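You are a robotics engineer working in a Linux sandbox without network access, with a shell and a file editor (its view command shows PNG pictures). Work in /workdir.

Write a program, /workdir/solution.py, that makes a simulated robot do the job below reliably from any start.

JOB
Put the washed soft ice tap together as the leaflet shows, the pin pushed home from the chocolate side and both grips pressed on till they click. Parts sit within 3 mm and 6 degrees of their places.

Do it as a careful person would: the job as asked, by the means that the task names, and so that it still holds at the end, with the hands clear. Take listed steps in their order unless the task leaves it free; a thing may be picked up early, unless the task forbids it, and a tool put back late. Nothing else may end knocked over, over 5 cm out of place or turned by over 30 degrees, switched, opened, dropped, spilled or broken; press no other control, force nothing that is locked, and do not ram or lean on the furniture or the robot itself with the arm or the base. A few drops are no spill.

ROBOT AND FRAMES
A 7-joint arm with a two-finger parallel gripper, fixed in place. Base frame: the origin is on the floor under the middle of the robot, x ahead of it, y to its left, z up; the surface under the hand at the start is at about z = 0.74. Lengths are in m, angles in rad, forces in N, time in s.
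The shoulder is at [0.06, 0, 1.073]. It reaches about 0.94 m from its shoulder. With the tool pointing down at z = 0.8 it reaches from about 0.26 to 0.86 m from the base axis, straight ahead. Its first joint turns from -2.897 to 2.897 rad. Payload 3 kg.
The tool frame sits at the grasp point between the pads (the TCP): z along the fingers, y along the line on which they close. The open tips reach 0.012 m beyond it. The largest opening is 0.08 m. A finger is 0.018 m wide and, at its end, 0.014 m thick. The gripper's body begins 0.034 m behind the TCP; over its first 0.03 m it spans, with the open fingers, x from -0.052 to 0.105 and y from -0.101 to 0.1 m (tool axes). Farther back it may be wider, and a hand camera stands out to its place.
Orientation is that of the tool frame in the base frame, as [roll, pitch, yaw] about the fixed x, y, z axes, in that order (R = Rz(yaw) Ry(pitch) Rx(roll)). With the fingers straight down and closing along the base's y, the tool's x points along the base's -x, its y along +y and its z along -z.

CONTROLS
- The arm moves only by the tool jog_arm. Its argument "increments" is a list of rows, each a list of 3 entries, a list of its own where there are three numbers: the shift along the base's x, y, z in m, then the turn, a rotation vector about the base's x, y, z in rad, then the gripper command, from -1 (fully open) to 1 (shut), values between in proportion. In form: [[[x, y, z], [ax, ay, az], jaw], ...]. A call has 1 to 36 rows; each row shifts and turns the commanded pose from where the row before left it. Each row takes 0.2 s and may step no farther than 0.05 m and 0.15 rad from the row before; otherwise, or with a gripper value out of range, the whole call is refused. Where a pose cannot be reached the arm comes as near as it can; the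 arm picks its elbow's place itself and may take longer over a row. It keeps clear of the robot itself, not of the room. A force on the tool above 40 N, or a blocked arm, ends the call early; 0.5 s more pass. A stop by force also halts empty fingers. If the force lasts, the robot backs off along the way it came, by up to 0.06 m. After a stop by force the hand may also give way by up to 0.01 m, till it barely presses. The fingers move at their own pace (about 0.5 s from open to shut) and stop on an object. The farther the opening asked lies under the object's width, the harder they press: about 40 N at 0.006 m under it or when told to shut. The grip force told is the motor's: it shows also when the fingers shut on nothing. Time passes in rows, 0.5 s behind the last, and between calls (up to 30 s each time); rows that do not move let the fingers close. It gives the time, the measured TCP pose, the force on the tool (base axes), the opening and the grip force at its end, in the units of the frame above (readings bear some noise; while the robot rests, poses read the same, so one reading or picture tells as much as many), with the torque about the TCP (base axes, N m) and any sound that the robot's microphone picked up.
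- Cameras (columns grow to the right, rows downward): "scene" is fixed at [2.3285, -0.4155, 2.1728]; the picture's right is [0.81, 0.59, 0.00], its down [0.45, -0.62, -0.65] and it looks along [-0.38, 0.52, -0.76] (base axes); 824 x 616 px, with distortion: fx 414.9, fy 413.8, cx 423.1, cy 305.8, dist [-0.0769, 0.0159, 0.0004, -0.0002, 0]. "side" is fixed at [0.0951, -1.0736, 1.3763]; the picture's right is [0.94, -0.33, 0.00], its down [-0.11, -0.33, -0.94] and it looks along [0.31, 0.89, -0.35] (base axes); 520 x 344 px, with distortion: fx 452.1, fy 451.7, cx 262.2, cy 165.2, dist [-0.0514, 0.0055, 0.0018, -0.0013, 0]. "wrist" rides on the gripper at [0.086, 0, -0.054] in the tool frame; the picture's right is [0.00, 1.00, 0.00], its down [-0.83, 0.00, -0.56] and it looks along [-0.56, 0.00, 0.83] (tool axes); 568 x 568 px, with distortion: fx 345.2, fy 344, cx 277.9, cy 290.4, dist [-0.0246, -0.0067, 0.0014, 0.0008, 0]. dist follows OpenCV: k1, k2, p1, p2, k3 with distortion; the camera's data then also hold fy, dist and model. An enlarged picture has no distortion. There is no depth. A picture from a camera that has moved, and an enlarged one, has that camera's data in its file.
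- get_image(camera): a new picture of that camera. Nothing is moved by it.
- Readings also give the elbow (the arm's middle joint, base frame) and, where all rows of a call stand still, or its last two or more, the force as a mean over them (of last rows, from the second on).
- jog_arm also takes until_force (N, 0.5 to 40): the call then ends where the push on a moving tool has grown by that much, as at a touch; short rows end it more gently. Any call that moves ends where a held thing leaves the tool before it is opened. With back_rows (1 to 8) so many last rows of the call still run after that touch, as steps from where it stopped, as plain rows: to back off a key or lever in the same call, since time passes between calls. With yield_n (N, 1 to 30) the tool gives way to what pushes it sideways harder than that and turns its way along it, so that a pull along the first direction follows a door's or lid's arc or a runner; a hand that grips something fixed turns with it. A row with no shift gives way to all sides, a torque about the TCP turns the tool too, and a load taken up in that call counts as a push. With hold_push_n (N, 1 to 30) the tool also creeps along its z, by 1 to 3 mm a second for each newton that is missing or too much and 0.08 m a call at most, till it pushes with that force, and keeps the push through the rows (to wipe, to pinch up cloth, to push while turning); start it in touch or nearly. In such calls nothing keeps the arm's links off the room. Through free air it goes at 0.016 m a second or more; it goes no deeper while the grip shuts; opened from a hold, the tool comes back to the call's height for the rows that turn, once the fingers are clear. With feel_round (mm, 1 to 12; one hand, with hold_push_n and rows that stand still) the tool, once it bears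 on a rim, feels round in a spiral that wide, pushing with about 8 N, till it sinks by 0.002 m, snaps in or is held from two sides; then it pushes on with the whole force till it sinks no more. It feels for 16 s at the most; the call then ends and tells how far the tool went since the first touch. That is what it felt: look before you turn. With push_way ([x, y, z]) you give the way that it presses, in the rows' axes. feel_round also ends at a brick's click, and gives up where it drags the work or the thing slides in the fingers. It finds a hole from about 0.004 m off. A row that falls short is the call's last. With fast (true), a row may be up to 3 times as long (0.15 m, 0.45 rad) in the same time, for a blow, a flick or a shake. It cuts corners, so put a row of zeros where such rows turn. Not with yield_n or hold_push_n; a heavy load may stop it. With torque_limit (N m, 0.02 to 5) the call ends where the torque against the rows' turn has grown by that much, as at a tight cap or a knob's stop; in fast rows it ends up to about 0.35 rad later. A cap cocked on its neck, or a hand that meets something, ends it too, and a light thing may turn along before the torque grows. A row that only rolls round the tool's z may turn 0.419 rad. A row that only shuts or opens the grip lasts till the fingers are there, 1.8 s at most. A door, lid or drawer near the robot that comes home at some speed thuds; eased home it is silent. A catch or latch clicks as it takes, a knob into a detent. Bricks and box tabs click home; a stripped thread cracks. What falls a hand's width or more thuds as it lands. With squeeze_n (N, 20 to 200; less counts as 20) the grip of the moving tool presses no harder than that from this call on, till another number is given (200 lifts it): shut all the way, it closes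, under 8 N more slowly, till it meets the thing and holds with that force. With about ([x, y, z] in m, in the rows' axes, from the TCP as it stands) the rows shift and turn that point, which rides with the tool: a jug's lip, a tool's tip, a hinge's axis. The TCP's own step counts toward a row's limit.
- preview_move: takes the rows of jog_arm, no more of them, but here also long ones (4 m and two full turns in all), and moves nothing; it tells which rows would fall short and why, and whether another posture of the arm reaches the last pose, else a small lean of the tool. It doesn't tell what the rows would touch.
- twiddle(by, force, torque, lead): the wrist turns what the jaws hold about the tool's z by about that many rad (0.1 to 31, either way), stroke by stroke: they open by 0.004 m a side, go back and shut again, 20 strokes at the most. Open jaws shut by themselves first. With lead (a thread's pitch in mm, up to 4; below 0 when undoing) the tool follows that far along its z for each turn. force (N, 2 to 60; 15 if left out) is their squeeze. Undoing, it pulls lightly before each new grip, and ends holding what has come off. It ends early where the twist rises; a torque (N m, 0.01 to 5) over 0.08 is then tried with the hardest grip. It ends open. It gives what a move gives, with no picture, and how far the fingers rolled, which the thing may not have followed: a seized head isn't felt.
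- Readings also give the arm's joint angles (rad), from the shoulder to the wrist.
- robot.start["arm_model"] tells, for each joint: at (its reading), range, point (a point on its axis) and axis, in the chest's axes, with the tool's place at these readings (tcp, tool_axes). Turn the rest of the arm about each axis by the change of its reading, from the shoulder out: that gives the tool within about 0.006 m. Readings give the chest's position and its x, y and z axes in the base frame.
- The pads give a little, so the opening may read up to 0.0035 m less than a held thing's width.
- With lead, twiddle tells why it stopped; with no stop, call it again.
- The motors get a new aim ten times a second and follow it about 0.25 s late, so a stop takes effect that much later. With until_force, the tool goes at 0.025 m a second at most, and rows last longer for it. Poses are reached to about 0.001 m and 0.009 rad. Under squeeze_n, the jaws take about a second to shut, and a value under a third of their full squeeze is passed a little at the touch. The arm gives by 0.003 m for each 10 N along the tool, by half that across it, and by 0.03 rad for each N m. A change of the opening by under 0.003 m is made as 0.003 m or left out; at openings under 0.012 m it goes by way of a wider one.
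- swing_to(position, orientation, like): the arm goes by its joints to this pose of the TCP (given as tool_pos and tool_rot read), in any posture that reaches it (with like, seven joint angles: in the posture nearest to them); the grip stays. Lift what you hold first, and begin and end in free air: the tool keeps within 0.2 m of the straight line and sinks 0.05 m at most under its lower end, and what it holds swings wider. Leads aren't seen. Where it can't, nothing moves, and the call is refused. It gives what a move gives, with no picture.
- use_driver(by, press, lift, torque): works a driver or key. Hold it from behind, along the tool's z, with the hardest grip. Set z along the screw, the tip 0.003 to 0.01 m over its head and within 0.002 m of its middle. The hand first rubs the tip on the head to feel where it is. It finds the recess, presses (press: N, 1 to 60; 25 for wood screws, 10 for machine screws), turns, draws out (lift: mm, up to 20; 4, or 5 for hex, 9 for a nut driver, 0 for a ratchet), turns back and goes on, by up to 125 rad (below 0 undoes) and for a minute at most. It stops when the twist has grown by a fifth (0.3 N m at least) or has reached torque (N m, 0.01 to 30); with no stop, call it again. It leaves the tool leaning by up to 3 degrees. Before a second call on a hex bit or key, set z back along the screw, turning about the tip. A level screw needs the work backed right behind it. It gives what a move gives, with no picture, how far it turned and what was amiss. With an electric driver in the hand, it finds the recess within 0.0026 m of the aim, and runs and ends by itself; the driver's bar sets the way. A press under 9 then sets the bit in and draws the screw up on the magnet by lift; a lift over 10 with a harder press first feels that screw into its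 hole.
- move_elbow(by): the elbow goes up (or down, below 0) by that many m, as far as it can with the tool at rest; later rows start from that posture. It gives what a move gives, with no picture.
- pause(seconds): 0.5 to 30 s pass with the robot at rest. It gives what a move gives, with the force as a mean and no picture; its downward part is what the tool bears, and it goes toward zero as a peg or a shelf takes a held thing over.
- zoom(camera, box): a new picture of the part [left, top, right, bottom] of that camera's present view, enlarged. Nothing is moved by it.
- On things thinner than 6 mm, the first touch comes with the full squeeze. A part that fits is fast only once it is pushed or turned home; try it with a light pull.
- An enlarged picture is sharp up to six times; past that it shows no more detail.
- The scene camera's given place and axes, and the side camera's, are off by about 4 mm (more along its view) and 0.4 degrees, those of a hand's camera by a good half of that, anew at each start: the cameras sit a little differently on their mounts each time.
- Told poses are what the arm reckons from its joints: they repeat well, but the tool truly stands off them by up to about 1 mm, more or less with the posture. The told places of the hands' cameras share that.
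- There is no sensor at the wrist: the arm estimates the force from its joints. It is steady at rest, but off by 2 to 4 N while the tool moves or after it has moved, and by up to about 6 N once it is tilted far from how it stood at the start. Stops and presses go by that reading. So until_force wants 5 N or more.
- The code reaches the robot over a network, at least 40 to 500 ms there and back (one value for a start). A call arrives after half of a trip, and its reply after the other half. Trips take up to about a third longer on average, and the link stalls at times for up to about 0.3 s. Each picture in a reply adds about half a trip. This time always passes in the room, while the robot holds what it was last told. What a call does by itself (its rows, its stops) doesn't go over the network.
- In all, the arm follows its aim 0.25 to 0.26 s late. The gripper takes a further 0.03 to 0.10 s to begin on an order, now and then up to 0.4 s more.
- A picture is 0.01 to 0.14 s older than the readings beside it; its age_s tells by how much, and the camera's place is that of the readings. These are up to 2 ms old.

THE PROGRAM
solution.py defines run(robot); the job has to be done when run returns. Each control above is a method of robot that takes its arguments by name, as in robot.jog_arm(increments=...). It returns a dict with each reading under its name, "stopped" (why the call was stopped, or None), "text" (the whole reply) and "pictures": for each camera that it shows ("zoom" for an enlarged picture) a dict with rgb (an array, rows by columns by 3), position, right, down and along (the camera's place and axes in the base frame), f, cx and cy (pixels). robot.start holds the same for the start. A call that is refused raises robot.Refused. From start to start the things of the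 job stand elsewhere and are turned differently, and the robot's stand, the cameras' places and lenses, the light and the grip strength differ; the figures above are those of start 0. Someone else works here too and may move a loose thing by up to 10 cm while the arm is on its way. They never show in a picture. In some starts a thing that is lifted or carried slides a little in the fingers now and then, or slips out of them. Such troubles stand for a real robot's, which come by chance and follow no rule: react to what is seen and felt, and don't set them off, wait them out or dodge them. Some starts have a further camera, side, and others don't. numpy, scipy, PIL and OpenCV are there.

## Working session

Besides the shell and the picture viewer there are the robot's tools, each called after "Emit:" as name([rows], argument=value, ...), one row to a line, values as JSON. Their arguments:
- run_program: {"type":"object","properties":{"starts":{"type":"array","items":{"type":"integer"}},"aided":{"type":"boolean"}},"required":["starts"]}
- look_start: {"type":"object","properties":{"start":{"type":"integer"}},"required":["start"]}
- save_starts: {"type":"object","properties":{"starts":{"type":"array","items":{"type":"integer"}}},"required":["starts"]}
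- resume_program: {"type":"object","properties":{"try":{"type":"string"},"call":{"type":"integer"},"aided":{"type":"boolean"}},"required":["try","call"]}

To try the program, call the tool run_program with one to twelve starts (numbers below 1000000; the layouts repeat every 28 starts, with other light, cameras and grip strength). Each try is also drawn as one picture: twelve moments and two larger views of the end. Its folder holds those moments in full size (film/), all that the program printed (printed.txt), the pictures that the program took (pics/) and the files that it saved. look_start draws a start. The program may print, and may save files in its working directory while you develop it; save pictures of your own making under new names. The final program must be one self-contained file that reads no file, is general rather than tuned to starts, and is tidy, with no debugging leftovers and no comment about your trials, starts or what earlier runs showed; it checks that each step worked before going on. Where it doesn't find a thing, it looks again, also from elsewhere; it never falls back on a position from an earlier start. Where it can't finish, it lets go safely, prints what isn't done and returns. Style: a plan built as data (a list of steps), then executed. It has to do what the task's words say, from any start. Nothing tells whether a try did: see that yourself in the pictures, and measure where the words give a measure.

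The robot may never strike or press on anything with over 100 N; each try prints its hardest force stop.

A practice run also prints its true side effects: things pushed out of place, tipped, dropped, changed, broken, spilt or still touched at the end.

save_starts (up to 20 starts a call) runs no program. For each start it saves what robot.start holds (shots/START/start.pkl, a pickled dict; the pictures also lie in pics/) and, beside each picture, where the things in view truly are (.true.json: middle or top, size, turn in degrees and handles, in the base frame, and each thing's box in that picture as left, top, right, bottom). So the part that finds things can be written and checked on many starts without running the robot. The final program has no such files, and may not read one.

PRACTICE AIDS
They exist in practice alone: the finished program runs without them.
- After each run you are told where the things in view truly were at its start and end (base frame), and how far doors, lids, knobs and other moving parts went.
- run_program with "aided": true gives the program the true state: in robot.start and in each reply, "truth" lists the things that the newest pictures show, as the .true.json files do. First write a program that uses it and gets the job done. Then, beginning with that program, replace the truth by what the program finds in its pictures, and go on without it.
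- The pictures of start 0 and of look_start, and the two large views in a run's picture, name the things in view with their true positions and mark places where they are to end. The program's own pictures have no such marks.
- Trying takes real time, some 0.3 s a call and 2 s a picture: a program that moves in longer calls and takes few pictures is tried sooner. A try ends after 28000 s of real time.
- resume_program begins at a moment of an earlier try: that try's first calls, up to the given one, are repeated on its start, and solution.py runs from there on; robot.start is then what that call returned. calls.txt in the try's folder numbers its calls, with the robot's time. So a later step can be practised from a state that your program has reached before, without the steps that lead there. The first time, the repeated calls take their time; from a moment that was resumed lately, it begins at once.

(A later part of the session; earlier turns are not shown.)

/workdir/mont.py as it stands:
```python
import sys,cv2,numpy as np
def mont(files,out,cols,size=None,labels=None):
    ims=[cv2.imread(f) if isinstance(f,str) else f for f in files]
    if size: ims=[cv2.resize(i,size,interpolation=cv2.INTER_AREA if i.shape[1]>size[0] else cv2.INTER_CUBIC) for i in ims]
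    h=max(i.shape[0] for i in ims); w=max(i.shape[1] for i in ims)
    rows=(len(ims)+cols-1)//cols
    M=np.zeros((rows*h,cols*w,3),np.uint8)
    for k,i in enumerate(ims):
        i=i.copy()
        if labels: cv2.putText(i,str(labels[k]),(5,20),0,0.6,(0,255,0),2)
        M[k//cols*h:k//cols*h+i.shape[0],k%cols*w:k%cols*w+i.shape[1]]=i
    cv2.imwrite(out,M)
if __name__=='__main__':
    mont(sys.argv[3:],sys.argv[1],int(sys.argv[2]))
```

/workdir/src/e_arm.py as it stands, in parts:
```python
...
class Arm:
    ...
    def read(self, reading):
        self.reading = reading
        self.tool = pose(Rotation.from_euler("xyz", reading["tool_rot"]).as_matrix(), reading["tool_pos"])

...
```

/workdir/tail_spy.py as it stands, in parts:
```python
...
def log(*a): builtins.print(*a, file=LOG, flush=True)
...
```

Emit:
run_program(starts=[0,2,3,4,6,7,8,9,13,16,17,19], aided=true)

```text
start 0: the program ran to its end; ended at 968 s after 452 calls; force stops 0; side effects: none; picture: runs/027_start0/film.png
truly, at the start (base frame, m): soft ice tap block middle [0.642, 0.143, 0.8], turned -161.0 degrees; draw valve middle [0.664, 0.4, 0.789], turned -123.0 degrees; vanilla lever middle [0.667, -0.011, 0.789], turned -145.0 degrees; draw valve middle [0.656, 0.357, 0.789], turned 0.0 degrees; chocolate lever middle [0.639, -0.101, 0.789], turned 63.0 degrees; pivot pin middle [0.551, -0.081, 0.762], turned -90.0 degrees; lever grip middle [0.47, 0.372, 0.754], turned 79.0 degrees; lever grip middle [0.601, 0.272, 0.752], turned 166.0 degrees; lever board middle [0.595, -0.075, 0.752], turned -90.0 degrees
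truly, at the end (base frame, m): soft ice tap block middle [0.642, 0.143, 0.8], turned -161.0 degrees; draw valve middle [0.62, 0.123, 0.827], turned -60.0 degrees; vanilla lever middle [0.667, 0.158, 0.877], turned -162.0 degrees; draw valve middle [0.673, 0.141, 0.827], turned 79.0 degrees; chocolate lever middle [0.614, 0.14, 0.877], turned -162.0 degrees; pivot pin middle [0.628, 0.162, 0.848], turned -161.0 degrees; lever grip middle [0.609, 0.155, 0.92], turned 80.0 degrees; lever grip middle [0.662, 0.173, 0.92], turned -40.0 degrees; soft ice tap leaflet middle [0.896, 0.181, 0.873], turned -91.0 degrees; valve board middle [0.595, 0.365, 0.751], turned -90.0 degrees; lever board middle [0.595, -0.075, 0.752], turned -90.0 degrees
drop a valve into the chocolate bore: injected drop
slide the chocolate lever onto its valve: injected drop
push the pin home from the chocolate side: injected drop
calls 451 cpu 186 real 1223

start 2: the program ran to its end; ended at 1877 s after 1058 calls; force stops 0; side effects: ice tap valve1 on the floor; picture: runs/027_start2/film.png
truly, at the start (base frame, m): soft ice tap block middle [0.438, 0.626, 0.8], turned 27.0 degrees; draw valve middle [0.148, 0.822, 0.752], turned 39.0 degrees; vanilla lever middle [0.483, 0.561, 0.759], turned 133.0 degrees; draw valve middle [0.245, 0.734, 0.789], turned 38.0 degrees; chocolate lever middle [0.626, 0.455, 0.789], turned 68.0 degrees; pivot pin middle [0.517, 0.403, 0.762], turned -45.0 degrees; lever grip middle [0.114, 0.739, 0.752], turned -43.0 degrees; lever grip middle [0.177, 0.694, 0.764], turned 127.0 degrees
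truly, at the end (base frame, m): soft ice tap block middle [0.438, 0.626, 0.8], turned 27.0 degrees; draw valve middle [0.408, 0.625, 0.827], turned -19.0 degrees; vanilla lever middle [0.483, 0.561, 0.759], turned 133.0 degrees; draw valve middle [0.103, 1.636, 0.012], turned 67.0 degrees; chocolate lever middle [0.626, 0.455, 0.789], turned 68.0 degrees; pivot pin middle [0.517, 0.403, 0.762], turned -45.0 degrees; lever grip middle [0.114, 0.739, 0.752], turned -43.0 degrees; lever grip middle [0.177, 0.694, 0.764], turned 127.0 degrees; lever board middle [0.544, 0.439, 0.752], turned -45.0 degrees
drop a valve into the vanilla bore: injected drop
drop a valve into the vanilla bore: a move ended early: the held thing left the tool; the commanded pose is now the measured one
drop a valve into the vanilla bore: the valve is no longer where it was
drop a valve into the vanilla bore: a move ended early: the held thing left the tool; the commanded pose is now the measured one
drop a valve into the chocolate bore: the valve isn't in its seat
drop a valve into the chocolate bore: the valve isn't in its seat
drop a valve into the chocolate bore: the valve isn't in its seat
drop a valve into the chocolate bore: the valve isn't in its seat
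drop a valve into the chocolate bore: the valve isn't in its seat
drop a valve into the chocolate bore: the valve isn't in its seat
drop a valve into the chocolate bore: the valve isn't in its seat
Not done: drop a valve into the chocolate bore; slide the vanilla lever onto its valve; slide the chocolate lever onto its valve; push the pin home from the chocolate side; press a grip onto the vanilla lever; press a grip onto the chocolate lever
calls 1058 cpu 456 real 2214

start 3: the program ran to its end; ended at 1448 s after 617 calls; force stops 0; side effects: none; picture: runs/027_start3/film.png
truly, at the start (base frame, m): soft ice tap block middle [0.573, 0.156, 0.8], turned 62.0 degrees; draw valve middle [0.515, 0.485, 0.752], turned 0.0 degrees; vanilla lever middle [0.556, -0.034, 0.789], turned 53.0 degrees; draw valve middle [0.6, 0.292, 0.789], turned -15.0 degrees; chocolate lever middle [0.562, -0.098, 0.789], turned -97.0 degrees; pivot pin middle [0.495, -0.065, 0.762], turned -97.0 degrees; lever grip middle [0.391, 0.424, 0.752], turned 89.0 degrees; lever grip middle [0.508, 0.381, 0.764], turned -91.0 degrees
truly, at the end (base frame, m): soft ice tap block middle [0.573, 0.156, 0.8], turned 62.0 degrees; draw valve middle [0.575, 0.187, 0.827], turned -95.0 degrees; vanilla lever middle [0.564, 0.129, 0.877], turned 62.0 degrees; draw valve middle [0.549, 0.137, 0.827], turned 85.0 degrees; chocolate lever middle [0.591, 0.178, 0.877], turned 62.0 degrees; pivot pin middle [0.596, 0.153, 0.848], turned 62.0 degrees; lever grip middle [0.605, 0.17, 0.92], turned -125.0 degrees; lever grip middle [0.578, 0.121, 0.92], turned -69.0 degrees; soft ice tap leaflet middle [0.857, 0.188, 0.873], turned -88.0 degrees; lever board middle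 [0.54, -0.065, 0.752], turned -97.0 degrees; valve board middle [0.545, 0.365, 0.751], turned -90.0 degrees
drop a valve into the chocolate bore: injected drop
slide the vanilla lever onto its valve: injected drop
slide the chocolate lever onto its valve: a move ended early: the held thing left the tool; the commanded pose is now the measured one
slide the chocolate lever onto its valve: lifting the chocolate lever was stopped in row 6: the held thing left the tool; the commanded pose is now the measured one
push the pin home from the chocolate side: injected drop
push the pin home from the chocolate side: a move ended early: the held thing left the tool; the commanded pose is now the measured one
calls 617 cpu 275 real 1651

start 4: the program ran to its end; ended at 1370 s after 612 calls; force stops 0; side effects: none; picture: runs/027_start4/film.png
truly, at the start (base frame, m): soft ice tap block middle [0.64, 0.169, 0.8], turned -76.0 degrees; draw valve middle [0.65, 0.445, 0.789], turned -144.0 degrees; vanilla lever middle [0.657, 0.058, 0.748], turned -130.0 degrees; draw valve middle [0.548, 0.389, 0.789], turned 36.0 degrees; chocolate lever middle [0.608, -0.093, 0.789], turned 172.0 degrees; pivot pin middle [0.535, -0.082, 0.762], turned -94.0 degrees; lever grip middle [0.57, 0.332, 0.764], turned 156.0 degrees; lever grip middle [0.746, 0.319, 0.752], turned -107.0 degrees; lever board middle [0.579, -0.08, 0.752], turned -94.0 degrees
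truly, at the end (base frame, m): soft ice tap block middle [0.64, 0.169, 0.8], turned -76.0 degrees; draw valve middle [0.659, 0.144, 0.827], turned -172.0 degrees; vanilla lever middle [0.628, 0.195, 0.877], turned -77.0 degrees; draw valve middle [0.646, 0.199, 0.827], turned 12.0 degrees; chocolate lever middle [0.641, 0.14, 0.877], turned -77.0 degrees; pivot pin middle [0.621, 0.157, 0.848], turned -76.0 degrees; lever grip middle [0.612, 0.192, 0.92], turned 23.0 degrees; lever grip middle [0.385, 0.312, 0.752], turned -135.0 degrees; valve board middle [0.591, 0.389, 0.751], turned -86.0 degrees
slide the vanilla lever onto its valve: injected drop
slide the chocolate lever onto its valve: injected drop
press a grip onto the vanilla lever: injected drop
press a grip onto the vanilla lever: the grip won't go in as it is held
press a grip onto the vanilla lever: the grip won't go in as it is held
press a grip onto the vanilla lever: the grip won't go in as it is held
press a grip onto the vanilla lever: the grip won't go in as it is held
press a grip onto the vanilla lever: the grip won't go in as it is held
press a grip onto the vanilla lever: the grip won't go in as it is held
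press a grip onto the vanilla lever: the grip won't go in as it is held
press a grip onto the vanilla lever: the grip won't go in as it is held
press a grip onto the vanilla lever: the grip won't go in as it is held
Not done: press a grip onto the vanilla lever; press a grip onto the chocolate lever
calls 612 cpu 292 real 1633

start 6: the program ran to its end; ended at 866 s after 411 calls; force stops 0; side effects: none; picture: runs/027_start6/film.png
truly, at the start (base frame, m): soft ice tap block middle [0.392, 0.616, 0.8], turned -108.0 degrees; draw valve middle [0.316, 0.834, 0.752], turned 127.0 degrees; vanilla lever middle [0.52, 0.492, 0.789], turned 43.0 degrees; draw valve middle [0.196, 0.618, 0.752], turned 138.0 degrees; chocolate lever middle [0.595, 0.443, 0.789], turned -144.0 degrees; pivot pin middle [0.514, 0.4, 0.762], turned -40.0 degrees; lever grip middle [0.139, 0.786, 0.752], turned 36.0 degrees; lever grip middle [0.235, 0.736, 0.764], turned -121.0 degrees
truly, at the end (base frame, m): soft ice tap block middle [0.392, 0.616, 0.8], turned -108.0 degrees; draw valve middle [0.395, 0.585, 0.827], turned 173.0 degrees; vanilla lever middle [0.394, 0.645, 0.877], turned -108.0 degrees; draw valve middle [0.412, 0.639, 0.827], turned -17.0 degrees; chocolate lever middle [0.378, 0.591, 0.877], turned -107.0 degrees; pivot pin middle [0.368, 0.615, 0.848], turned -107.0 degrees; lever grip middle [0.363, 0.596, 0.92], turned -44.0 degrees; lever grip middle [0.379, 0.649, 0.92], turned 32.0 degrees; soft ice tap leaflet middle [0.604, 0.838, 0.873], turned -40.0 degrees; valve board middle [0.233, 0.75, 0.751], turned -45.0 degrees; lever board middle [0.539, 0.437, 0.752], turned -40.0 degrees
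drop a valve into the chocolate bore: injected drop
slide the vanilla lever onto its valve: injected drop
push the pin home from the chocolate side: injected drop
calls 411 cpu 158 real 1148

start 7: the program ran to its end; ended at 1015 s after 420 calls; force stops 0; side effects: none; picture: runs/027_start7/film.png
truly, at the start (base frame, m): soft ice tap block middle [0.452, 0.639, 0.8], turned -149.0 degrees; draw valve middle [0.233, 0.57, 0.752], turned 128.0 degrees; vanilla lever middle [0.62, 0.423, 0.789], turned 114.0 degrees; draw valve middle [0.352, 0.72, 0.789], turned 11.0 degrees; chocolate lever middle [0.505, 0.477, 0.779], turned -54.0 degrees; pivot pin middle [0.552, 0.368, 0.762], turned -45.0 degrees; lever grip middle [0.278, 0.836, 0.752], turned 169.0 degrees; lever grip middle [0.222, 0.749, 0.764], turned -16.0 degrees; valve board middle [0.274, 0.714, 0.751], turned -47.0 degrees
truly, at the end (base frame, m): soft ice tap block middle [0.452, 0.639, 0.8], turned -149.0 degrees; draw valve middle [0.482, 0.643, 0.827], turned -68.0 degrees; vanilla lever middle [0.413, 0.735, 0.75], turned 112.0 degrees; draw valve middle [0.433, 0.615, 0.827], turned -58.0 degrees; chocolate lever middle [0.505, 0.477, 0.779], turned -55.0 degrees; pivot pin middle [0.552, 0.368, 0.762], turned -45.0 degrees; lever grip middle [0.278, 0.836, 0.752], turned 169.0 degrees; lever grip middle [0.222, 0.749, 0.764], turned -16.0 degrees; valve board middle [0.274, 0.714, 0.751], turned -47.0 degrees
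drop a valve into the vanilla bore: injected drop
slide the vanilla lever onto its valve: injected drop
slide the vanilla lever onto its valve: the vanilla lever can't be taken where it lies
slide the vanilla lever onto its valve: the vanilla lever can't be taken where it lies
slide the vanilla lever onto its valve: the vanilla lever can't be taken where it lies
slide the vanilla lever onto its valve: the vanilla lever can't be taken where it lies
slide the vanilla lever onto its valve: the vanilla lever can't be taken where it lies
slide the vanilla lever onto its valve: the vanilla lever can't be taken where it lies
Not done: slide the vanilla lever onto its valve; slide the chocolate lever onto its valve; push the pin home from the chocolate side; press a grip onto the vanilla lever; press a grip onto the chocolate lever
calls 420 cpu 207 real 1266

start 8: the program ran to its end; ended at 804 s after 383 calls; force stops 0; side effects: none; picture: runs/027_start8/film.png
truly, at the start (base frame, m): soft ice tap block middle [0.632, 0.164, 0.8], turned 119.0 degrees; draw valve middle [0.565, 0.384, 0.789], turned 37.0 degrees; vanilla lever middle [0.671, 0.065, 0.748], turned -95.0 degrees; draw valve middle [0.477, 0.406, 0.752], turned -92.0 degrees; chocolate lever middle [0.596, -0.078, 0.789], turned 17.0 degrees; pivot pin middle [0.55, -0.085, 0.762], turned -94.0 degrees; lever grip middle [0.586, 0.431, 0.764], turned 2.0 degrees; lever grip middle [0.588, 0.333, 0.764], turned -113.0 degrees; valve board middle [0.595, 0.365, 0.751], turned -90.0 degrees
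truly, at the end (base frame, m): soft ice tap block middle [0.632, 0.164, 0.8], turned 119.0 degrees; draw valve middle [0.634, 0.134, 0.827], turned 57.0 degrees; vanilla lever middle [0.65, 0.143, 0.877], turned 119.0 degrees; draw valve middle [0.608, 0.183, 0.827], turned 95.0 degrees; chocolate lever middle [0.624, 0.191, 0.877], turned 118.0 degrees; pivot pin middle [0.647, 0.181, 0.848], turned 118.0 degrees; lever grip middle [0.664, 0.15, 0.92], turned 30.0 degrees; lever grip middle [0.638, 0.199, 0.92], turned 149.0 degrees; soft ice tap leaflet middle [0.895, 0.144, 0.873], turned -84.0 degrees; valve board middle [0.595, 0.365, 0.751], turned -90.0 degrees; lever board middle [0.595, -0.082, 0.752], turned -94.0 degrees
drop a valve into the vanilla bore: injected drop
slide the vanilla lever onto its valve: a move ended early: the held thing left the tool; the commanded pose is now the measured one
press a grip onto the vanilla lever: injected drop
calls 383 cpu 131 real 1022

start 9: the program ran to its end; ended at 1212 s after 591 calls; force stops 0; side effects: none; picture: runs/027_start9/film.png
truly, at the start (base frame, m): soft ice tap block middle [0.661, 0.138, 0.8], turned 179.0 degrees; draw valve middle [0.618, 0.494, 0.752], turned 1.0 degrees; vanilla lever middle [0.65, -0.091, 0.789], turned -96.0 degrees; draw valve middle [0.722, 0.441, 0.752], turned -92.0 degrees; chocolate lever middle [0.613, -0.123, 0.789], turned -96.0 degrees; pivot pin middle [0.546, -0.092, 0.762], turned -96.0 degrees; lever grip middle [0.663, 0.222, 0.752], turned 146.0 degrees; lever grip middle [0.597, 0.346, 0.764], turned -134.0 degrees; lever board middle [0.59, -0.091, 0.752], turned -96.0 degrees
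truly, at the end (base frame, m): soft ice tap block middle [0.661, 0.138, 0.8], turned 179.0 degrees; draw valve middle [0.689, 0.126, 0.827], turned 52.0 degrees; vanilla lever middle [0.689, 0.144, 0.877], turned 180.0 degrees; draw valve middle [0.633, 0.126, 0.827], turned -94.0 degrees; chocolate lever middle [0.633, 0.144, 0.877], turned 179.0 degrees; pivot pin middle [0.653, 0.16, 0.848], turned 179.0 degrees; lever grip middle [0.633, 0.16, 0.92], turned -30.0 degrees; lever grip middle [0.689, 0.16, 0.92], turned 5.0 degrees; soft ice tap leaflet middle [0.923, 0.195, 0.873], turned -95.0 degrees; valve board middle [0.597, 0.368, 0.751], turned -89.0 degrees; lever board middle [0.591, -0.091, 0.752], turned -95.0 degrees
drop a valve into the chocolate bore: lifting the valve was stopped in row 11: the held thing left the tool; the commanded pose is now the measured one
drop a valve into the chocolate bore: injected drop
slide the chocolate lever onto its valve: injected drop
push the pin home from the chocolate side: injected drop
push the pin home from the chocolate side: the pin won't go in as it is held
push the pin home from the chocolate side: a move ended early: the held thing left the tool; the commanded pose is now the measured one
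calls 589 cpu 206 real 1446

start 13: the program ran to its end; ended at 964 s after 405 calls; force stops 0; side effects: none; picture: runs/027_start13/film.png
truly, at the start (base frame, m): soft ice tap block middle [0.558, 0.268, 0.8], turned 179.0 degrees; draw valve middle [0.601, 0.404, 0.789], turned 70.0 degrees; vanilla lever middle [0.641, 0.169, 0.77], turned -176.0 degrees; draw valve middle [0.655, 0.395, 0.789], turned 140.0 degrees; chocolate lever middle [0.572, 0.174, 0.754], turned 80.0 degrees; pivot pin middle [0.551, 0.019, 0.762], turned -90.0 degrees; lever grip middle [0.445, 0.546, 0.752], turned 86.0 degrees; lever grip middle [0.588, 0.456, 0.764], turned 9.0 degrees; lever board middle [0.595, 0.025, 0.752], turned -90.0 degrees
truly, at the end (base frame, m): soft ice tap block middle [0.558, 0.268, 0.8], turned 179.0 degrees; draw valve middle [0.586, 0.255, 0.827], turned 119.0 degrees; vanilla lever middle [0.586, 0.272, 0.877], turned 179.0 degrees; draw valve middle [0.53, 0.257, 0.827], turned 167.0 degrees; chocolate lever middle [0.53, 0.275, 0.877], turned 178.0 degrees; pivot pin middle [0.551, 0.29, 0.848], turned 178.0 degrees; lever grip middle [0.53, 0.291, 0.92], turned 92.0 degrees; lever grip middle [0.586, 0.288, 0.92], turned -162.0 degrees; valve board middle [0.594, 0.471, 0.751], turned -96.0 degrees; soft ice tap leaflet middle [0.895, 0.276, 0.873], turned -90.0 degrees; lever board middle [0.595, 0.025, 0.752], turned -90.0 degrees
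drop a valve into the chocolate bore: injected drop
slide the vanilla lever onto its valve: injected drop
slide the chocolate lever onto its valve: injected drop
calls 404 cpu 178 real 1209

start 16: the program ran to its end; ended at 1220 s after 518 calls; force stops 0; side effects: none; picture: runs/027_start16/film.png
truly, at the start (base frame, m): soft ice tap block middle [0.699, 0.321, 0.8], turned -10.0 degrees; draw valve middle [0.65, 0.572, 0.789], turned -72.0 degrees; vanilla lever middle [0.497, 0.223, 0.748], turned -35.0 degrees; draw valve middle [0.593, 0.464, 0.789], turned -92.0 degrees; chocolate lever middle [0.607, 0.085, 0.789], turned -103.0 degrees; pivot pin middle [0.535, 0.064, 0.762], turned -81.0 degrees; lever grip middle [0.554, 0.52, 0.764], turned 102.0 degrees; lever grip middle [0.563, 0.568, 0.764], turned 2.0 degrees; lever board middle [0.578, 0.076, 0.752], turned -81.0 degrees
truly, at the end (base frame, m): soft ice tap block middle [0.649, 0.266, 0.8], turned -31.0 degrees; draw valve middle [0.68, 0.262, 0.827], turned -110.0 degrees; vanilla lever middle [0.622, 0.276, 0.877], turned -31.0 degrees; draw valve middle [0.631, 0.291, 0.827], turned -55.0 degrees; chocolate lever middle [0.67, 0.247, 0.877], turned -32.0 degrees; pivot pin middle [0.644, 0.244, 0.848], turned -31.0 degrees; lever grip middle [0.614, 0.262, 0.92], turned 71.0 degrees; lever grip middle [0.661, 0.233, 0.92], turned 72.0 degrees; lever board middle [0.578, 0.076, 0.752], turned -81.0 degrees; soft ice tap leaflet middle [0.926, 0.296, 0.873], turned -85.0 degrees; valve board middle [0.588, 0.512, 0.751], turned -93.0 degrees
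drop a valve into the vanilla bore: the tap block is no longer where it was
drop a valve into the chocolate bore: the valve is no longer where it was
drop a valve into the chocolate bore: injected drop
slide the vanilla lever onto its valve: injected drop
push the pin home from the chocolate side: injected drop
calls 517 cpu 213 real 1433

start 17: the program ran to its end; ended at 1290 s after 615 calls; force stops 0; side effects: none; picture: runs/027_start17/film.png
truly, at the start (base frame, m): soft ice tap block middle [0.389, 0.584, 0.8], turned -167.0 degrees; draw valve middle [0.254, 0.67, 0.789], turned 137.0 degrees; vanilla lever middle [0.511, 0.489, 0.789], turned -91.0 degrees; draw valve middle [0.083, 0.66, 0.752], turned 136.0 degrees; chocolate lever middle [0.556, 0.425, 0.789], turned -78.0 degrees; pivot pin middle [0.482, 0.368, 0.762], turned -45.0 degrees; lever grip middle [0.106, 0.801, 0.754], turned -130.0 degrees; lever grip middle [0.163, 0.589, 0.754], turned 169.0 degrees
truly, at the end (base frame, m): soft ice tap block middle [0.389, 0.584, 0.8], turned -167.0 degrees; draw valve middle [0.365, 0.566, 0.827], turned -90.0 degrees; vanilla lever middle [0.415, 0.596, 0.877], turned -167.0 degrees; draw valve middle [0.419, 0.579, 0.827], turned -61.0 degrees; chocolate lever middle [0.361, 0.584, 0.877], turned -167.0 degrees; pivot pin middle [0.376, 0.604, 0.848], turned -168.0 degrees; lever grip middle [0.411, 0.611, 0.92], turned 78.0 degrees; lever grip middle [0.357, 0.6, 0.92], turned 26.0 degrees; soft ice tap leaflet middle [0.549, 0.794, 0.873], turned -43.0 degrees; lever board middle [0.509, 0.403, 0.752], turned -45.0 degrees; valve board middle [0.198, 0.714, 0.751], turned -45.0 degrees
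drop a valve into the vanilla bore: injected drop
drop a valve into the vanilla bore: a move ended early: the held thing left the tool; the commanded pose is now the measured one
drop a valve into the vanilla bore: the valve is no longer where it was
slide the chocolate lever onto its valve: a move ended early: the held thing left the tool; the commanded pose is now the measured one
push the pin home from the chocolate side: injected drop
press a grip onto the vanilla lever: injected drop
calls 613 cpu 257 real 1607

start 19: the program ran to its end; ended at 916 s after 425 calls; force stops 0; side effects: none; picture: runs/027_start19/film.png
truly, at the start (base frame, m): soft ice tap block middle [0.65, 0.214, 0.8], turned -166.0 degrees; draw valve middle [0.593, 0.411, 0.789], turned 25.0 degrees; vanilla lever middle [0.607, -0.088, 0.789], turned -111.0 degrees; draw valve middle [0.663, 0.407, 0.789], turned -62.0 degrees; chocolate lever middle [0.582, 0.11, 0.756], turned 85.0 degrees; pivot pin middle [0.551, -0.031, 0.762], turned -90.0 degrees; lever grip middle [0.588, 0.572, 0.752], turned 177.0 degrees; lever grip middle [0.526, 0.439, 0.764], turned 160.0 degrees; lever board middle [0.595, -0.025, 0.752], turned -90.0 degrees
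truly, at the end (base frame, m): soft ice tap block middle [0.65, 0.214, 0.8], turned -166.0 degrees; draw valve middle [0.391, 0.361, 0.779], turned 29.0 degrees; vanilla lever middle [0.607, -0.088, 0.789], turned -111.0 degrees; draw valve middle [0.681, 0.209, 0.827], turned -23.0 degrees; chocolate lever middle [0.582, 0.11, 0.756], turned 85.0 degrees; pivot pin middle [0.551, -0.031, 0.762], turned -90.0 degrees; lever grip middle [0.588, 0.572, 0.752], turned 177.0 degrees; lever grip middle [0.526, 0.439, 0.764], turned 159.0 degrees; valve board middle [0.595, 0.415, 0.751], turned -90.0 degrees
drop a valve into the vanilla bore: lifting the valve was stopped in row 10: the held thing left the tool; the commanded pose is now the measured one
drop a valve into the vanilla bore: injected drop
drop a valve into the vanilla bore: the valve won't go in as it is held
drop a valve into the vanilla bore: the valve won't go in as it is held
drop a valve into the vanilla bore: the valve won't go in as it is held
drop a valve into the vanilla bore: the valve won't go in as it is held
drop a valve into the vanilla bore: the valve won't go in as it is held
drop a valve into the vanilla bore: the valve won't go in as it is held
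drop a valve into the vanilla bore: the valve won't go in as it is held
drop a valve into the vanilla bore: the valve won't go in as it is held
Not done: drop a valve into the vanilla bore; drop a valve into the chocolate bore; slide the vanilla lever onto its valve; slide the chocolate lever onto its valve; push the pin home from the chocolate side; press a grip onto the vanilla lever; press a grip onto the chocolate lever
calls 425 cpu 125 real 1059
```

```bash
cd /workdir && grep -h INJECT runs/027_*/log.txt | wc -l; for s in 4 19 7 2; do echo == $s; grep "INJECT" runs/027_start$s/log.txt; done; grep "fit is_home" runs/027_start2/log.txt | cut -c15-20 | tr '\n' ' '; echo; grep -B4 "held thing left" runs/027_start2/log.txt | grep -v "^  fit" | cut -c1-120; cat viz.py | head -30; ls runs/027_start7/*.pkl
```

```text
30
== 4
INJECT vanilla lever [110. -22.  75.]
INJECT chocolate lever [ 29. -73. 161.]
INJECT grip [-31. -23. 216.]
== 19
INJECT valve [-28.  12. 179.]
== 7
INJECT valve [-24.   3. 202.]
INJECT vanilla lever [ 20. -43. 216.]
== 2
INJECT valve [-37.  37. 163.]
q0.87  q0.23  q0.21  q0.23  q0.28  q0.20  q0.22  q0.22  q0.24  q0.23  q0.20  q0.23  q0.24  q0.23  q0.25  q0.20  q0.25  q0.21  q0.23  q0.22  q0.22  q0.23  
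   157 317s jog_a 12 {'until_force': 15} p[150.  818.1 804.1] F[-1.4  0.7  0. ] w22.7 g37  
PUT drop a valve into the vanilla bore cpu95
   159 320s swing 0  p[208.3 734.3 819.5] F[1.2 0.2 1.8] w0.0 g29 the held thing left the tool; the commanded pose is no
TROUBLE in put: a move ended early: the held thing left the tool; the commanded pose is now the measured one
--
   373 678s jog_a 12 {'until_force': 15} p[207.5 467.  801.5] F[-1.   0.1 -1.4] w22.7 g37  
PUT drop a valve into the vanilla bore cpu174
   375 681s swing 0  p[288.2 511.6 999.2] F[-0.6  1.3  0.5] w0.0 g25 the held thing left the tool; the commanded pose is
TROUBLE in put: a move ended early: the held thing left the tool; the commanded pose is now the measured one
from t23 import *
def hand_solids(opening):
    out=[s.corners+Y*opening/2 for s in FINGER]; out+=[c*(1,-1,1) for c in out]; return out+[s.corners for s in PALM]
def draw(sc,centre,tools=(),S=700,side=False,size=600,label='',mark=(),opening=0.03,postures=()):
    im=np.full((size,size,3),255,np.uint8); R=spin(Z,-np.degrees(sc.bearing(centre)))
    def px(p):
        c=apply(R,np.atleast_2d(p)-centre)
        return (np.c_[size/2+c[:,0]*S,size*0.7-c[:,2]*S] if side else np.c_[size/2-c[:,1]*S,size/2-c[:,0]*S]).astype(np.int32)
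    for t in sc.things:
        for so in t.kind.shape.solids: cv2.polylines(im,[cv2.convexHull(px(apply(t.at,so.corners)))],True,(0,0,255) if t in mark else (0,0,0),1)
    for T in tools:
        for c in hand_solids(opening): cv2.polylines(im,[cv2.convexHull(px(apply(T,c)))],True,(255,0,0),1)
    for q in postures: cv2.polylines(im,[px(sc.kinematics.forward(q)[1][0])],False,(0,150,0),2)
    cv2.putText(im,label,(5,size-10),0,0.7,(255,0,0),2); return im
def seatall(F,n):
    sc=F.scene
    for step in FITTINGS[:n]:
        p=sc.loose(step.kind)[0]; p.at=F.seat(step)[0]; sc.seated[step]=p
runs/027_start7/examined.pkl
runs/027_start7/scene218.pkl
runs/027_start7/scene258.pkl
runs/027_start7/scene298.pkl
runs/027_start7/scene338.pkl
runs/027_start7/scene378.pkl
runs/027_start7/scene418.pkl
```

```bash
cd /workdir && python3 - <<'E'
from dev import *
import re
for s in (0,2,3,4,6,7,8,9,13,16,17,19):
    L=open(f'runs/027_start{s}/log.txt').read().split('\n'); cur=None; n=0
    for l in L:
        if l.startswith('INJECT'): cur=l[7:]; n=0
        elif 'held thing left' in l and l.startswith('   '): cur='slip'+re.search(r' p(\[.*?\])',l)[1]; n=0
        elif cur and l.startswith('EXAMINE'): last=l; n+=1; fits=[]
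        elif cur and l.startswith('  fit recognise'): fits.append(l)
        elif cur and l.startswith('  examine ->') and 'None' not in l: found=(last[8:-6],max(fits[-3:],key=lambda f:f.split()[2])[16:70]); 
        elif cur and l.startswith(('PICK','IS_HOME')):
            print(s,cur,'n',n,found[1].split(' d')[0],found[0].split('[')[0]); cur=None
E
```

```text
0 valve [ 28.  12. 201.] n 17 q0.85 at[601.1 272.1 751.4] tilt89 grip 
0 chocolate lever [ 81. -70. 211.] n 4 q0.87 at[499.3 316.7 764.2] tilt95 chocolate lever 
0 pin [144. 132.  93.] n 3 q0.73 at[553.7 -25.4 762.2] tilt79 pin 
2 valve [-37.  37. 163.] n 18 q0.86 at[114.3 739.  753.7] tilt87 grip 
2 slip[208.3 734.3 819.5] n 17 q0.92 at[227.4 764.3 762.3] tilt90 valve 
2 slip[288.2 511.6 999.2] n 18 q0.93 at[203.3 563.4 752.4] tilt90 valve 
3 valve [ 33.  41. 164.] n 6 q0.90 at[491.  255.4 752.8] tilt90 valve 
3 vanilla lever [-70. -79. 125.] n 5 q0.91 at[693.9  10.4 765.2] tilt95 vanilla lever 
3 slip[661.5 125.1 901.7] n 4 q0.82 at[723.4  95.3 748.9] tilt92 chocolate lever 
3 slip[717.9 110.  781.1] n 4 q0.86 at[727.7  94.8 748.1] tilt92 chocolate lever 
3 pin [  3. -22. 235.] n 8 q0.87 at[694.8  52.6 746.9] tilt94 pin 
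3 slip[680.4 317.5 854.5] n 3 q0.81 at[666.6 243.7 754.5] tilt85 pin 
4 vanilla lever [110. -22.  75.] n 5 q0.91 at[623.3  59.5 748.5] tilt92 vanilla lever 
4 chocolate lever [ 29. -73. 161.] n 8 q0.91 at[470.6  78.5 748.4] tilt93 chocolate lever 
4 grip [-31. -23. 216.] n 6 q0.74 at[659.3 144.5 856.3] tilt3 grip 
6 valve [ 28.  13. 201.] n 17 q0.90 at[140.2 785.9 753.4] tilt87 grip 
6 vanilla lever [104.  -8. 128.] n 5 q0.91 at[313.  443.8 747.8] tilt93 vanilla lever 
6 pin [153. 127.  90.] n 3 q0.82 at[469.6 433.2 771. ] tilt79 pin 
7 valve [-24.   3. 202.] n 7 q0.94 at[526.9 526.4 752.5] tilt90 valve 
7 vanilla lever [ 20. -43. 216.] n 5 q0.91 at[413.3 735.2 750.7] tilt103 vanilla lever 
8 valve [109. -14. 175.] n 7 q0.91 at[539.4 239.8 752.3] tilt90 valve 
8 slip[381.4 337.9 842.7] n 5 q0.91 at[366.1 340.9 748. ] tilt93 vanilla lever 
8 grip [166.  -1. 229.] n 2 q0.94 at[553.3 310.5 764.2] tilt1 grip 
9 slip[755.3 439.3 799.3] n 6 q0.88 at[715.6 467.4 751.5] tilt90 valve 
9 valve [ 206. -156.   94.] n 6 q0.89 at[473.6 271.6 751. ] tilt90 valve 
9 chocolate lever [ 25. -46. 185.] n 4 q0.86 at[661.8 247.5 760.5] tilt95 chocolate lever 
9 pin [139. 104. 102.] n 3 q0.71 at[528.8  45.2 745.2] tilt94 pin 
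9 slip[386.1 342.  804. ] n 3 q0.81 at[436.4 383.4 743.1] tilt92 pin 
13 valve [ 28.  12. 190.] n 17 q0.96 at[444.4 546.  751.8] tilt88 grip 
13 vanilla lever [113.  39. 161.] n 5 q0.85 at[417.1 118.  748.1] tilt93 vanilla lever 
13 chocolate lever [ 22. 107. 116.] n 4 q0.94 at[522.7 128.7 777.9] tilt0 chocolate lever 
16 valve [ 28.  12. 167.] n 17 q0.91 at[562.4 568.1 764.4] tilt1 grip 
16 vanilla lever [-282. -104.   72.] n 5 q0.91 at[376.5 265.1 748.8] tilt92 vanilla lever 
16 pin [126. -79. 126.] n 3 q0.74 at[702.6 144.4 746.6] tilt93 pin 
17 valve [ 20. -40. 180.] n 7 q0.94 at[331.  733.3 752.7] tilt90 valve 
17 slip[109.1 623.9 850.9] n 7 q0.96 at[114.4 642.9 757.5] tilt98 valve 
17 slip[472.1 501.1 926.5] n 4 q0.85 at[392.  506.3 764.7] tilt95 chocolate lever 
17 pin [115. 129. 136.] n 8 q0.72 at[305.5 441.4 746.8] tilt93 pin 
17 grip [-19. -30. 215.] n 2 q0.98 at[296.7 752.7 755.2] tilt1 grip 
19 slip[592.5 411.3 859.5] n 7 q0.92 at[592.5 411.9 789.1] tilt0 valve 
19 valve [-28.  12. 179.] n 18 q0.93 at[588.6 571.4 753.2] tilt88 grip 
```

```bash
cd /workdir && sed -n '/INJECT grip/,$p' runs/027_start4/log.txt | grep -v "^   [0-9]" | head -42 | cut -c1-150; sed -n 1,75p src/b_model.py; cat t23.py | head -30
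```

```text
INJECT grip [-31. -23. 216.]
TROUBLE in put: injected drop
RECOVER cpu148
SURVEY cpu148
MEASURE_BLOCK cpu153
FIND_PARTS cpu158
EXAMINE grip [746. 320. 753.] cpu158
  fit recognise q0.93 at[745.9 319.5 753. ] tilt90 d[-0.1 -0.   0.3][ 0.1  0.4 -3.2] true[ 0.1 -0.5 -1. ]
  fit recognise q0.90 at[746.  319.5 752.8] tilt89 d[ 0. -0.  0.][ 0.1  1.  -3.1] true[-0.  -0.5 -0.8]
  examine -> grip
EXAMINE grip [251. 301. 753.] cpu161
  fit recognise q0.47 at[262.9 286.4 762.8] tilt89 d[5.7 3.2 9.8][ 9.  -0.4 -5.8] true[349.1 -94.4 158.2]
  fit recognise q0.50 at[243. 283. 756.] tilt141 d[ 3.8 -0.2 -1.5][-12.5  95.1 -11.8] true[369. -91. 165.]
  fit recognise q0.51 at[243.3 283.  756.2] tilt141 d[0.2 0.  0.1][0.  0.5 0.1] true[368.7 -91.  164.8]
  examine -> None
EXAMINE grip [739. 309. 763.] cpu162
  fit recognise q0.98 at[745.6 319.8 752.6] tilt87 d[-2.7  1.6 -0.8][ 18.5  -6.3 175.8] true[ 0.4 -0.8 -0.6]
  fit recognise q0.92 at[745.9 319.6 753. ] tilt89 d[0.6 1.5 0.3][ 0.4  1.1 -3.4] true[ 0.1 -0.6 -1. ]
  examine -> None
EXAMINE grip [251. 421. 753.] cpu163
  fit recognise q0.38 at[230.8 415.  765.7] tilt152 d[-14.5  14.9  12.9][  36.8  -63.  -103.6] true[ 381.2 -223.   155.3]
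  fit recognise q0.38 at[243.9 439.3 754.9] tilt123 d[-1.4 15.2 -0.5][26.3 -6.  18.5] true[ 368.1 -247.3  166.1]
  fit recognise q0.32 at[242.2 438.7 755. ] tilt126 d[-1.6 -0.6  0.1][-2.8  2.6  4.1] true[ 369.8 -246.7  166. ]
  examine -> None
EXAMINE grip [633. 196. 838.] cpu164
  fit recognise q0.62 at[633.4 187.6 882.7] tilt89 d[-8.1 -2.8 -1. ][  -1.2    0.9 -118.3] true[-21.4   4.4  38.3]
  fit recognise q0.69 at[653.6 189.7 866.1] tilt62 d[  9.   -0.6 -12.4][-15.   -7.1  -1.8] true[-41.6   2.3  54.9]
  fit recognise q0.68 at[653.9 189.6 866.1] tilt58 d[ 0.3 -0.1  0. ][ 2.7  1.7 -1.1] true[-41.9   2.4  54.9]
  fit recognise q0.51 at[647.8 194.1 860.4] tilt177 d[ 0.2  0.7 -1.3][  14.6 -122.9  117.7] true[-35.8  -2.1  60.6]
  fit recognise q0.63 at[645.1 199.1 856.8] tilt8 d[ 11.6  11.6 -26. ][-111.7   25.1  134. ] true[-33.1  -7.1  64.2]
  fit recognise q0.61 at[645.6 199.2 857.3] tilt3 d[0.5 0.  0.5][-2.3 -5.9 -0.4] true[-33.6  -7.2  63.7]
  examine -> None
EXAMINE grip [646. 142. 838.] cpu168
  fit recognise q0.69 at[659.7 142.3 859.9] tilt3 d[ 1.7 -2.7  8.5][-101.2  -14.2  -12.9] true[-47.7  49.7  61.1]
  fit recognise q0.93 at[657.5 147.  854. ] tilt15 d[-0.5 -1.  -0.5][-0.  -1.  59.6] true[-45.5  45.   67. ]
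  fit recognise q0.00 at[657.6 147.2 853.7] tilt14 d[ 0.   0.2 -0.2][ 0.1 -0.5 -0. ] true[-45.6  44.8  67.3]
  fit recognise q0.70 at[659.9 141.8 850.5] tilt3 d[-1.1 -0.1 -1.8][3.  1.  0.2] true[-47.9  50.2  70.5]
  fit recognise q0.74 at[659.3 144.5 856.3] tilt3 d[ 1.8 -2.5  2.3][-13.8  -3.2 -74.6] true[-47.3  47.5  64.7]
  fit recognise q0.74 at[659.3 144.4 856.3] tilt3 d[-0.  -0.1 -0. ][-0.5  0.2  0. ] true[-47.3  47.6  64.7]
  examine -> grip
PICK press a grip onto the vanilla lever cpu172
GRASP grasp z[ 0.87  0.   -0.5 ] p[-6.  0. 20.] c0.3 reach z[ 0.46 -0.15 -0.87] c0.3 o40 cpu173


# ---------------------------------------------------------------- shapes

WHITE, STEEL, YELLOW, BROWN, BLACK, RED, BLUE, WOOD, PAPER, PLAIN = range(10)


class Solid:
    """A convex piece of one colour: its corners, its bounding planes and points along its edges."""

    def __init__(self, points, colour):
        points = np.asarray(points, float) * MM
        hull = ConvexHull(points)
        self.colour = colour
        self.corners = points[hull.vertices]
        self.triangles, self.normals = points[hull.simplices], hull.equations[:, :3]
        self.planes = hull.equations[np.unique(hull.equations.round(5), axis=0, return_index=True)[1]]
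        self.middle = (self.corners.min(0) + self.corners.max(0)) / 2
        self.radius = np.linalg.norm(self.corners - self.middle, axis=1).max()
        spacing = np.clip(self.radius / 20, 1.0 * MM, 4 * MM)
        edges = []
        for face, neighbours in enumerate(hull.neighbors):
            for corner, other in enumerate(neighbours):
                first, second = self.normals[[face, other]]
                if other > face and first @ second < 0.9999:
                    a, b = points[np.delete(hull.simplices[face], corner)]
                    kind = CREASE if first @ second < 0.8 else SMOOTH
                    edges.append(edge_samples(a, b, first, second, kind, colour, spacing))
        self.edges = np.vstack(edges)

    def surface(self, spacing):
        """Evenly strewn points on the faces, as rows of place, normal and colour."""
        a, b, c = self.triangles.transpose(1, 0, 2)
        areas = np.cumsum(np.linalg.norm(np.cross(b - a, c - a), axis=1) / 2)
        k = np.arange(int(areas[-1] / spacing ** 2)) + 0.5
        face = np.searchsorted(areas, k * spacing ** 2)
        u, v = (k * 0.7548777) % 1, (k * 0.5698403) % 1
        u, v = np.where(u + v > 1, 1 - u, u)[:, None], np.where(u + v > 1, 1 - v, v)[:, None]
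        points = a[face] + u * (b - a)[face] + v * (c - a)[face]
        return np.column_stack([points, self.normals[face], np.full(len(k), self.colour)])

    def hides(self, eye, points):
        """Which of the points lie behind this piece or inside it, seen from the eye."""
        rays, way = points - eye, self.middle - eye
        near = way @ way - (rays @ way) ** 2 / np.sum(rays * rays, 1) < self.radius ** 2
        hidden = np.zeros(len(points), bool)
        if near.any():
            slope = rays[near] @ self.planes[:, :3].T
            slope[np.abs(slope) < 1e-12] = 1e-12
            cut = -(self.planes[:, :3] @ eye + self.planes[:, 3] + 0.08 * MM) / slope
            enter, leave = np.where(slope < 0, cut, 0).max(1), np.where(slope > 0, cut, 1).min(1)
            hidden[near] = np.maximum(enter, 0) < np.minimum(leave, 1)
        return hidden

    def distance(self, points):
        """A lower bound of the points' distance from the piece; below 0 inside it."""
        return (self.planes[:, :3] @ points.T + self.planes[:, 3:]).max(0)


SMOOTH, CREASE, PAINTED = range(3)


def edge_samples(a, b, first, second, kind, colour, spacing=1.2 * MM):
    """Rows of a point on an edge, its way, the two faces' normals, its kind and its colour.

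    For a painted line the second normal is the way out of the paint.
    """
    count = max(1, round(np.linalg.norm(b - a) / spacing))
    points = a + np.outer((np.arange(count) + 0.5) / count, b - a)
    return np.hstack([points, np.tile(np.r_[unit(b - a), first, second, kind, colour], (count, 1))])


def ring(radius, height, sides=40):
    t = np.arange(sides) * 2 * np.pi / sides
    return np.column_stack([radius * np.cos(t), radius * np.sin(t), np.full(sides, float(height))])
from dev import *
def setup(n):
    D=dataset(n); F=Fitter(Mock(n)); sc=F.scene; sc.things=list(D['things']); sc.table=D['table']; sc.wary=False; sc.overview=D['over']; F.stale=False
    known=placed(t for t in D['things'] if t.kind.colour!=BLUE)
    for t,vs in D['parts']:
        k=KINDS[t['name']]; sc.things.append(Thing(k,recognise(vs,k,np.array(t['centre']),0.006,sc.table,known,False)[0]))
    sc.free_places=sc.find_free_places(); return F,sc,D
def gname(g): return f"{np.degrees(np.arctan2(g.tool[0,1],g.tool[1,1])):.0f}/{np.degrees(angle(g.tool[:3,2],-Z))*np.sign(g.tool[2,0]+1e-9):.0f}/{g.cost:.1f}"
if __name__=='__main__':
  for n,kind,idx in [(0,GRIP,None),(9,GRIP,None),(17,GRIP,None),(1,VALVE,None),(6,VALVE,None),(2,VANILLA,None),(4,VANILLA,None),(13,CHOCOLATE,None)]:
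    F,sc,D=setup(n); step=[s for s in FITTINGS if s.kind is kind][0]
    for p in sc.loose(kind):
        ob=sc.obstacles(p); ok={}
        for g in grasps(kind):
            r=reach_to_take(sc.kinematics,ob,p,g,np.inf)
            if r: ok.setdefault(gname(g).rsplit('/',1)[0],[]).append(g.cost+r.cost)
        print(n,kind.name,'tilt',round(np.degrees(angle(p.at[:3,2],Z))),'r',np.linalg.norm(p.middle[:2]-(0.06,0)).round(2),'z',round((p.middle[2]-sc.table)*1000),{k:round(float(min(v)),1) for k,v in ok.items()})
```

```bash
cd /workdir && ls && wc -l src/*.py
```

```text
__pycache__
base.py
base2.py
build.sh
corr0.pkl
dev.py
dimfit.py
ed.py
lp.py
mont.py
pics
res.pkl
runs
shots
solution.py
src
start0
summ.py
summ.txt
t1.py
t10.py
t11.py
t12.py
t13.py
t14.py
t15.py
t16.py
t17.py
t18.py
t19.py
t2.py
t20.py
t21.py
t22.py
t23.py
t24.py
t25.py
t26.py
t27.py
t28.py
t29.py
t3.py
t30.py
t31.py
t32.py
t33.py
t34.py
t35.py
t36.py
t4.py
t40.py
t41.py
t42.py
t43.py
t44.py
t45.py
t5.py
t6.py
t7.py
t8.py
t9.py
tail_data.py
tail_dev.py
tail_drop.py
tail_phys.py
tail_spy.py
tail_t.py
v
viz.py
   184 src/a_geom.py
   159 src/b_model.py
   137 src/c_parts.py
   244 src/d_fit.py
    76 src/d_search.py
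   178 src/d_spot.py
   122 src/e_arm.py
   119 src/f_room.py
   362 src/g_scene.py
   158 src/h_grasp.py
    67 src/i_plan.py
   434 src/j_work.py
  2240 total
```

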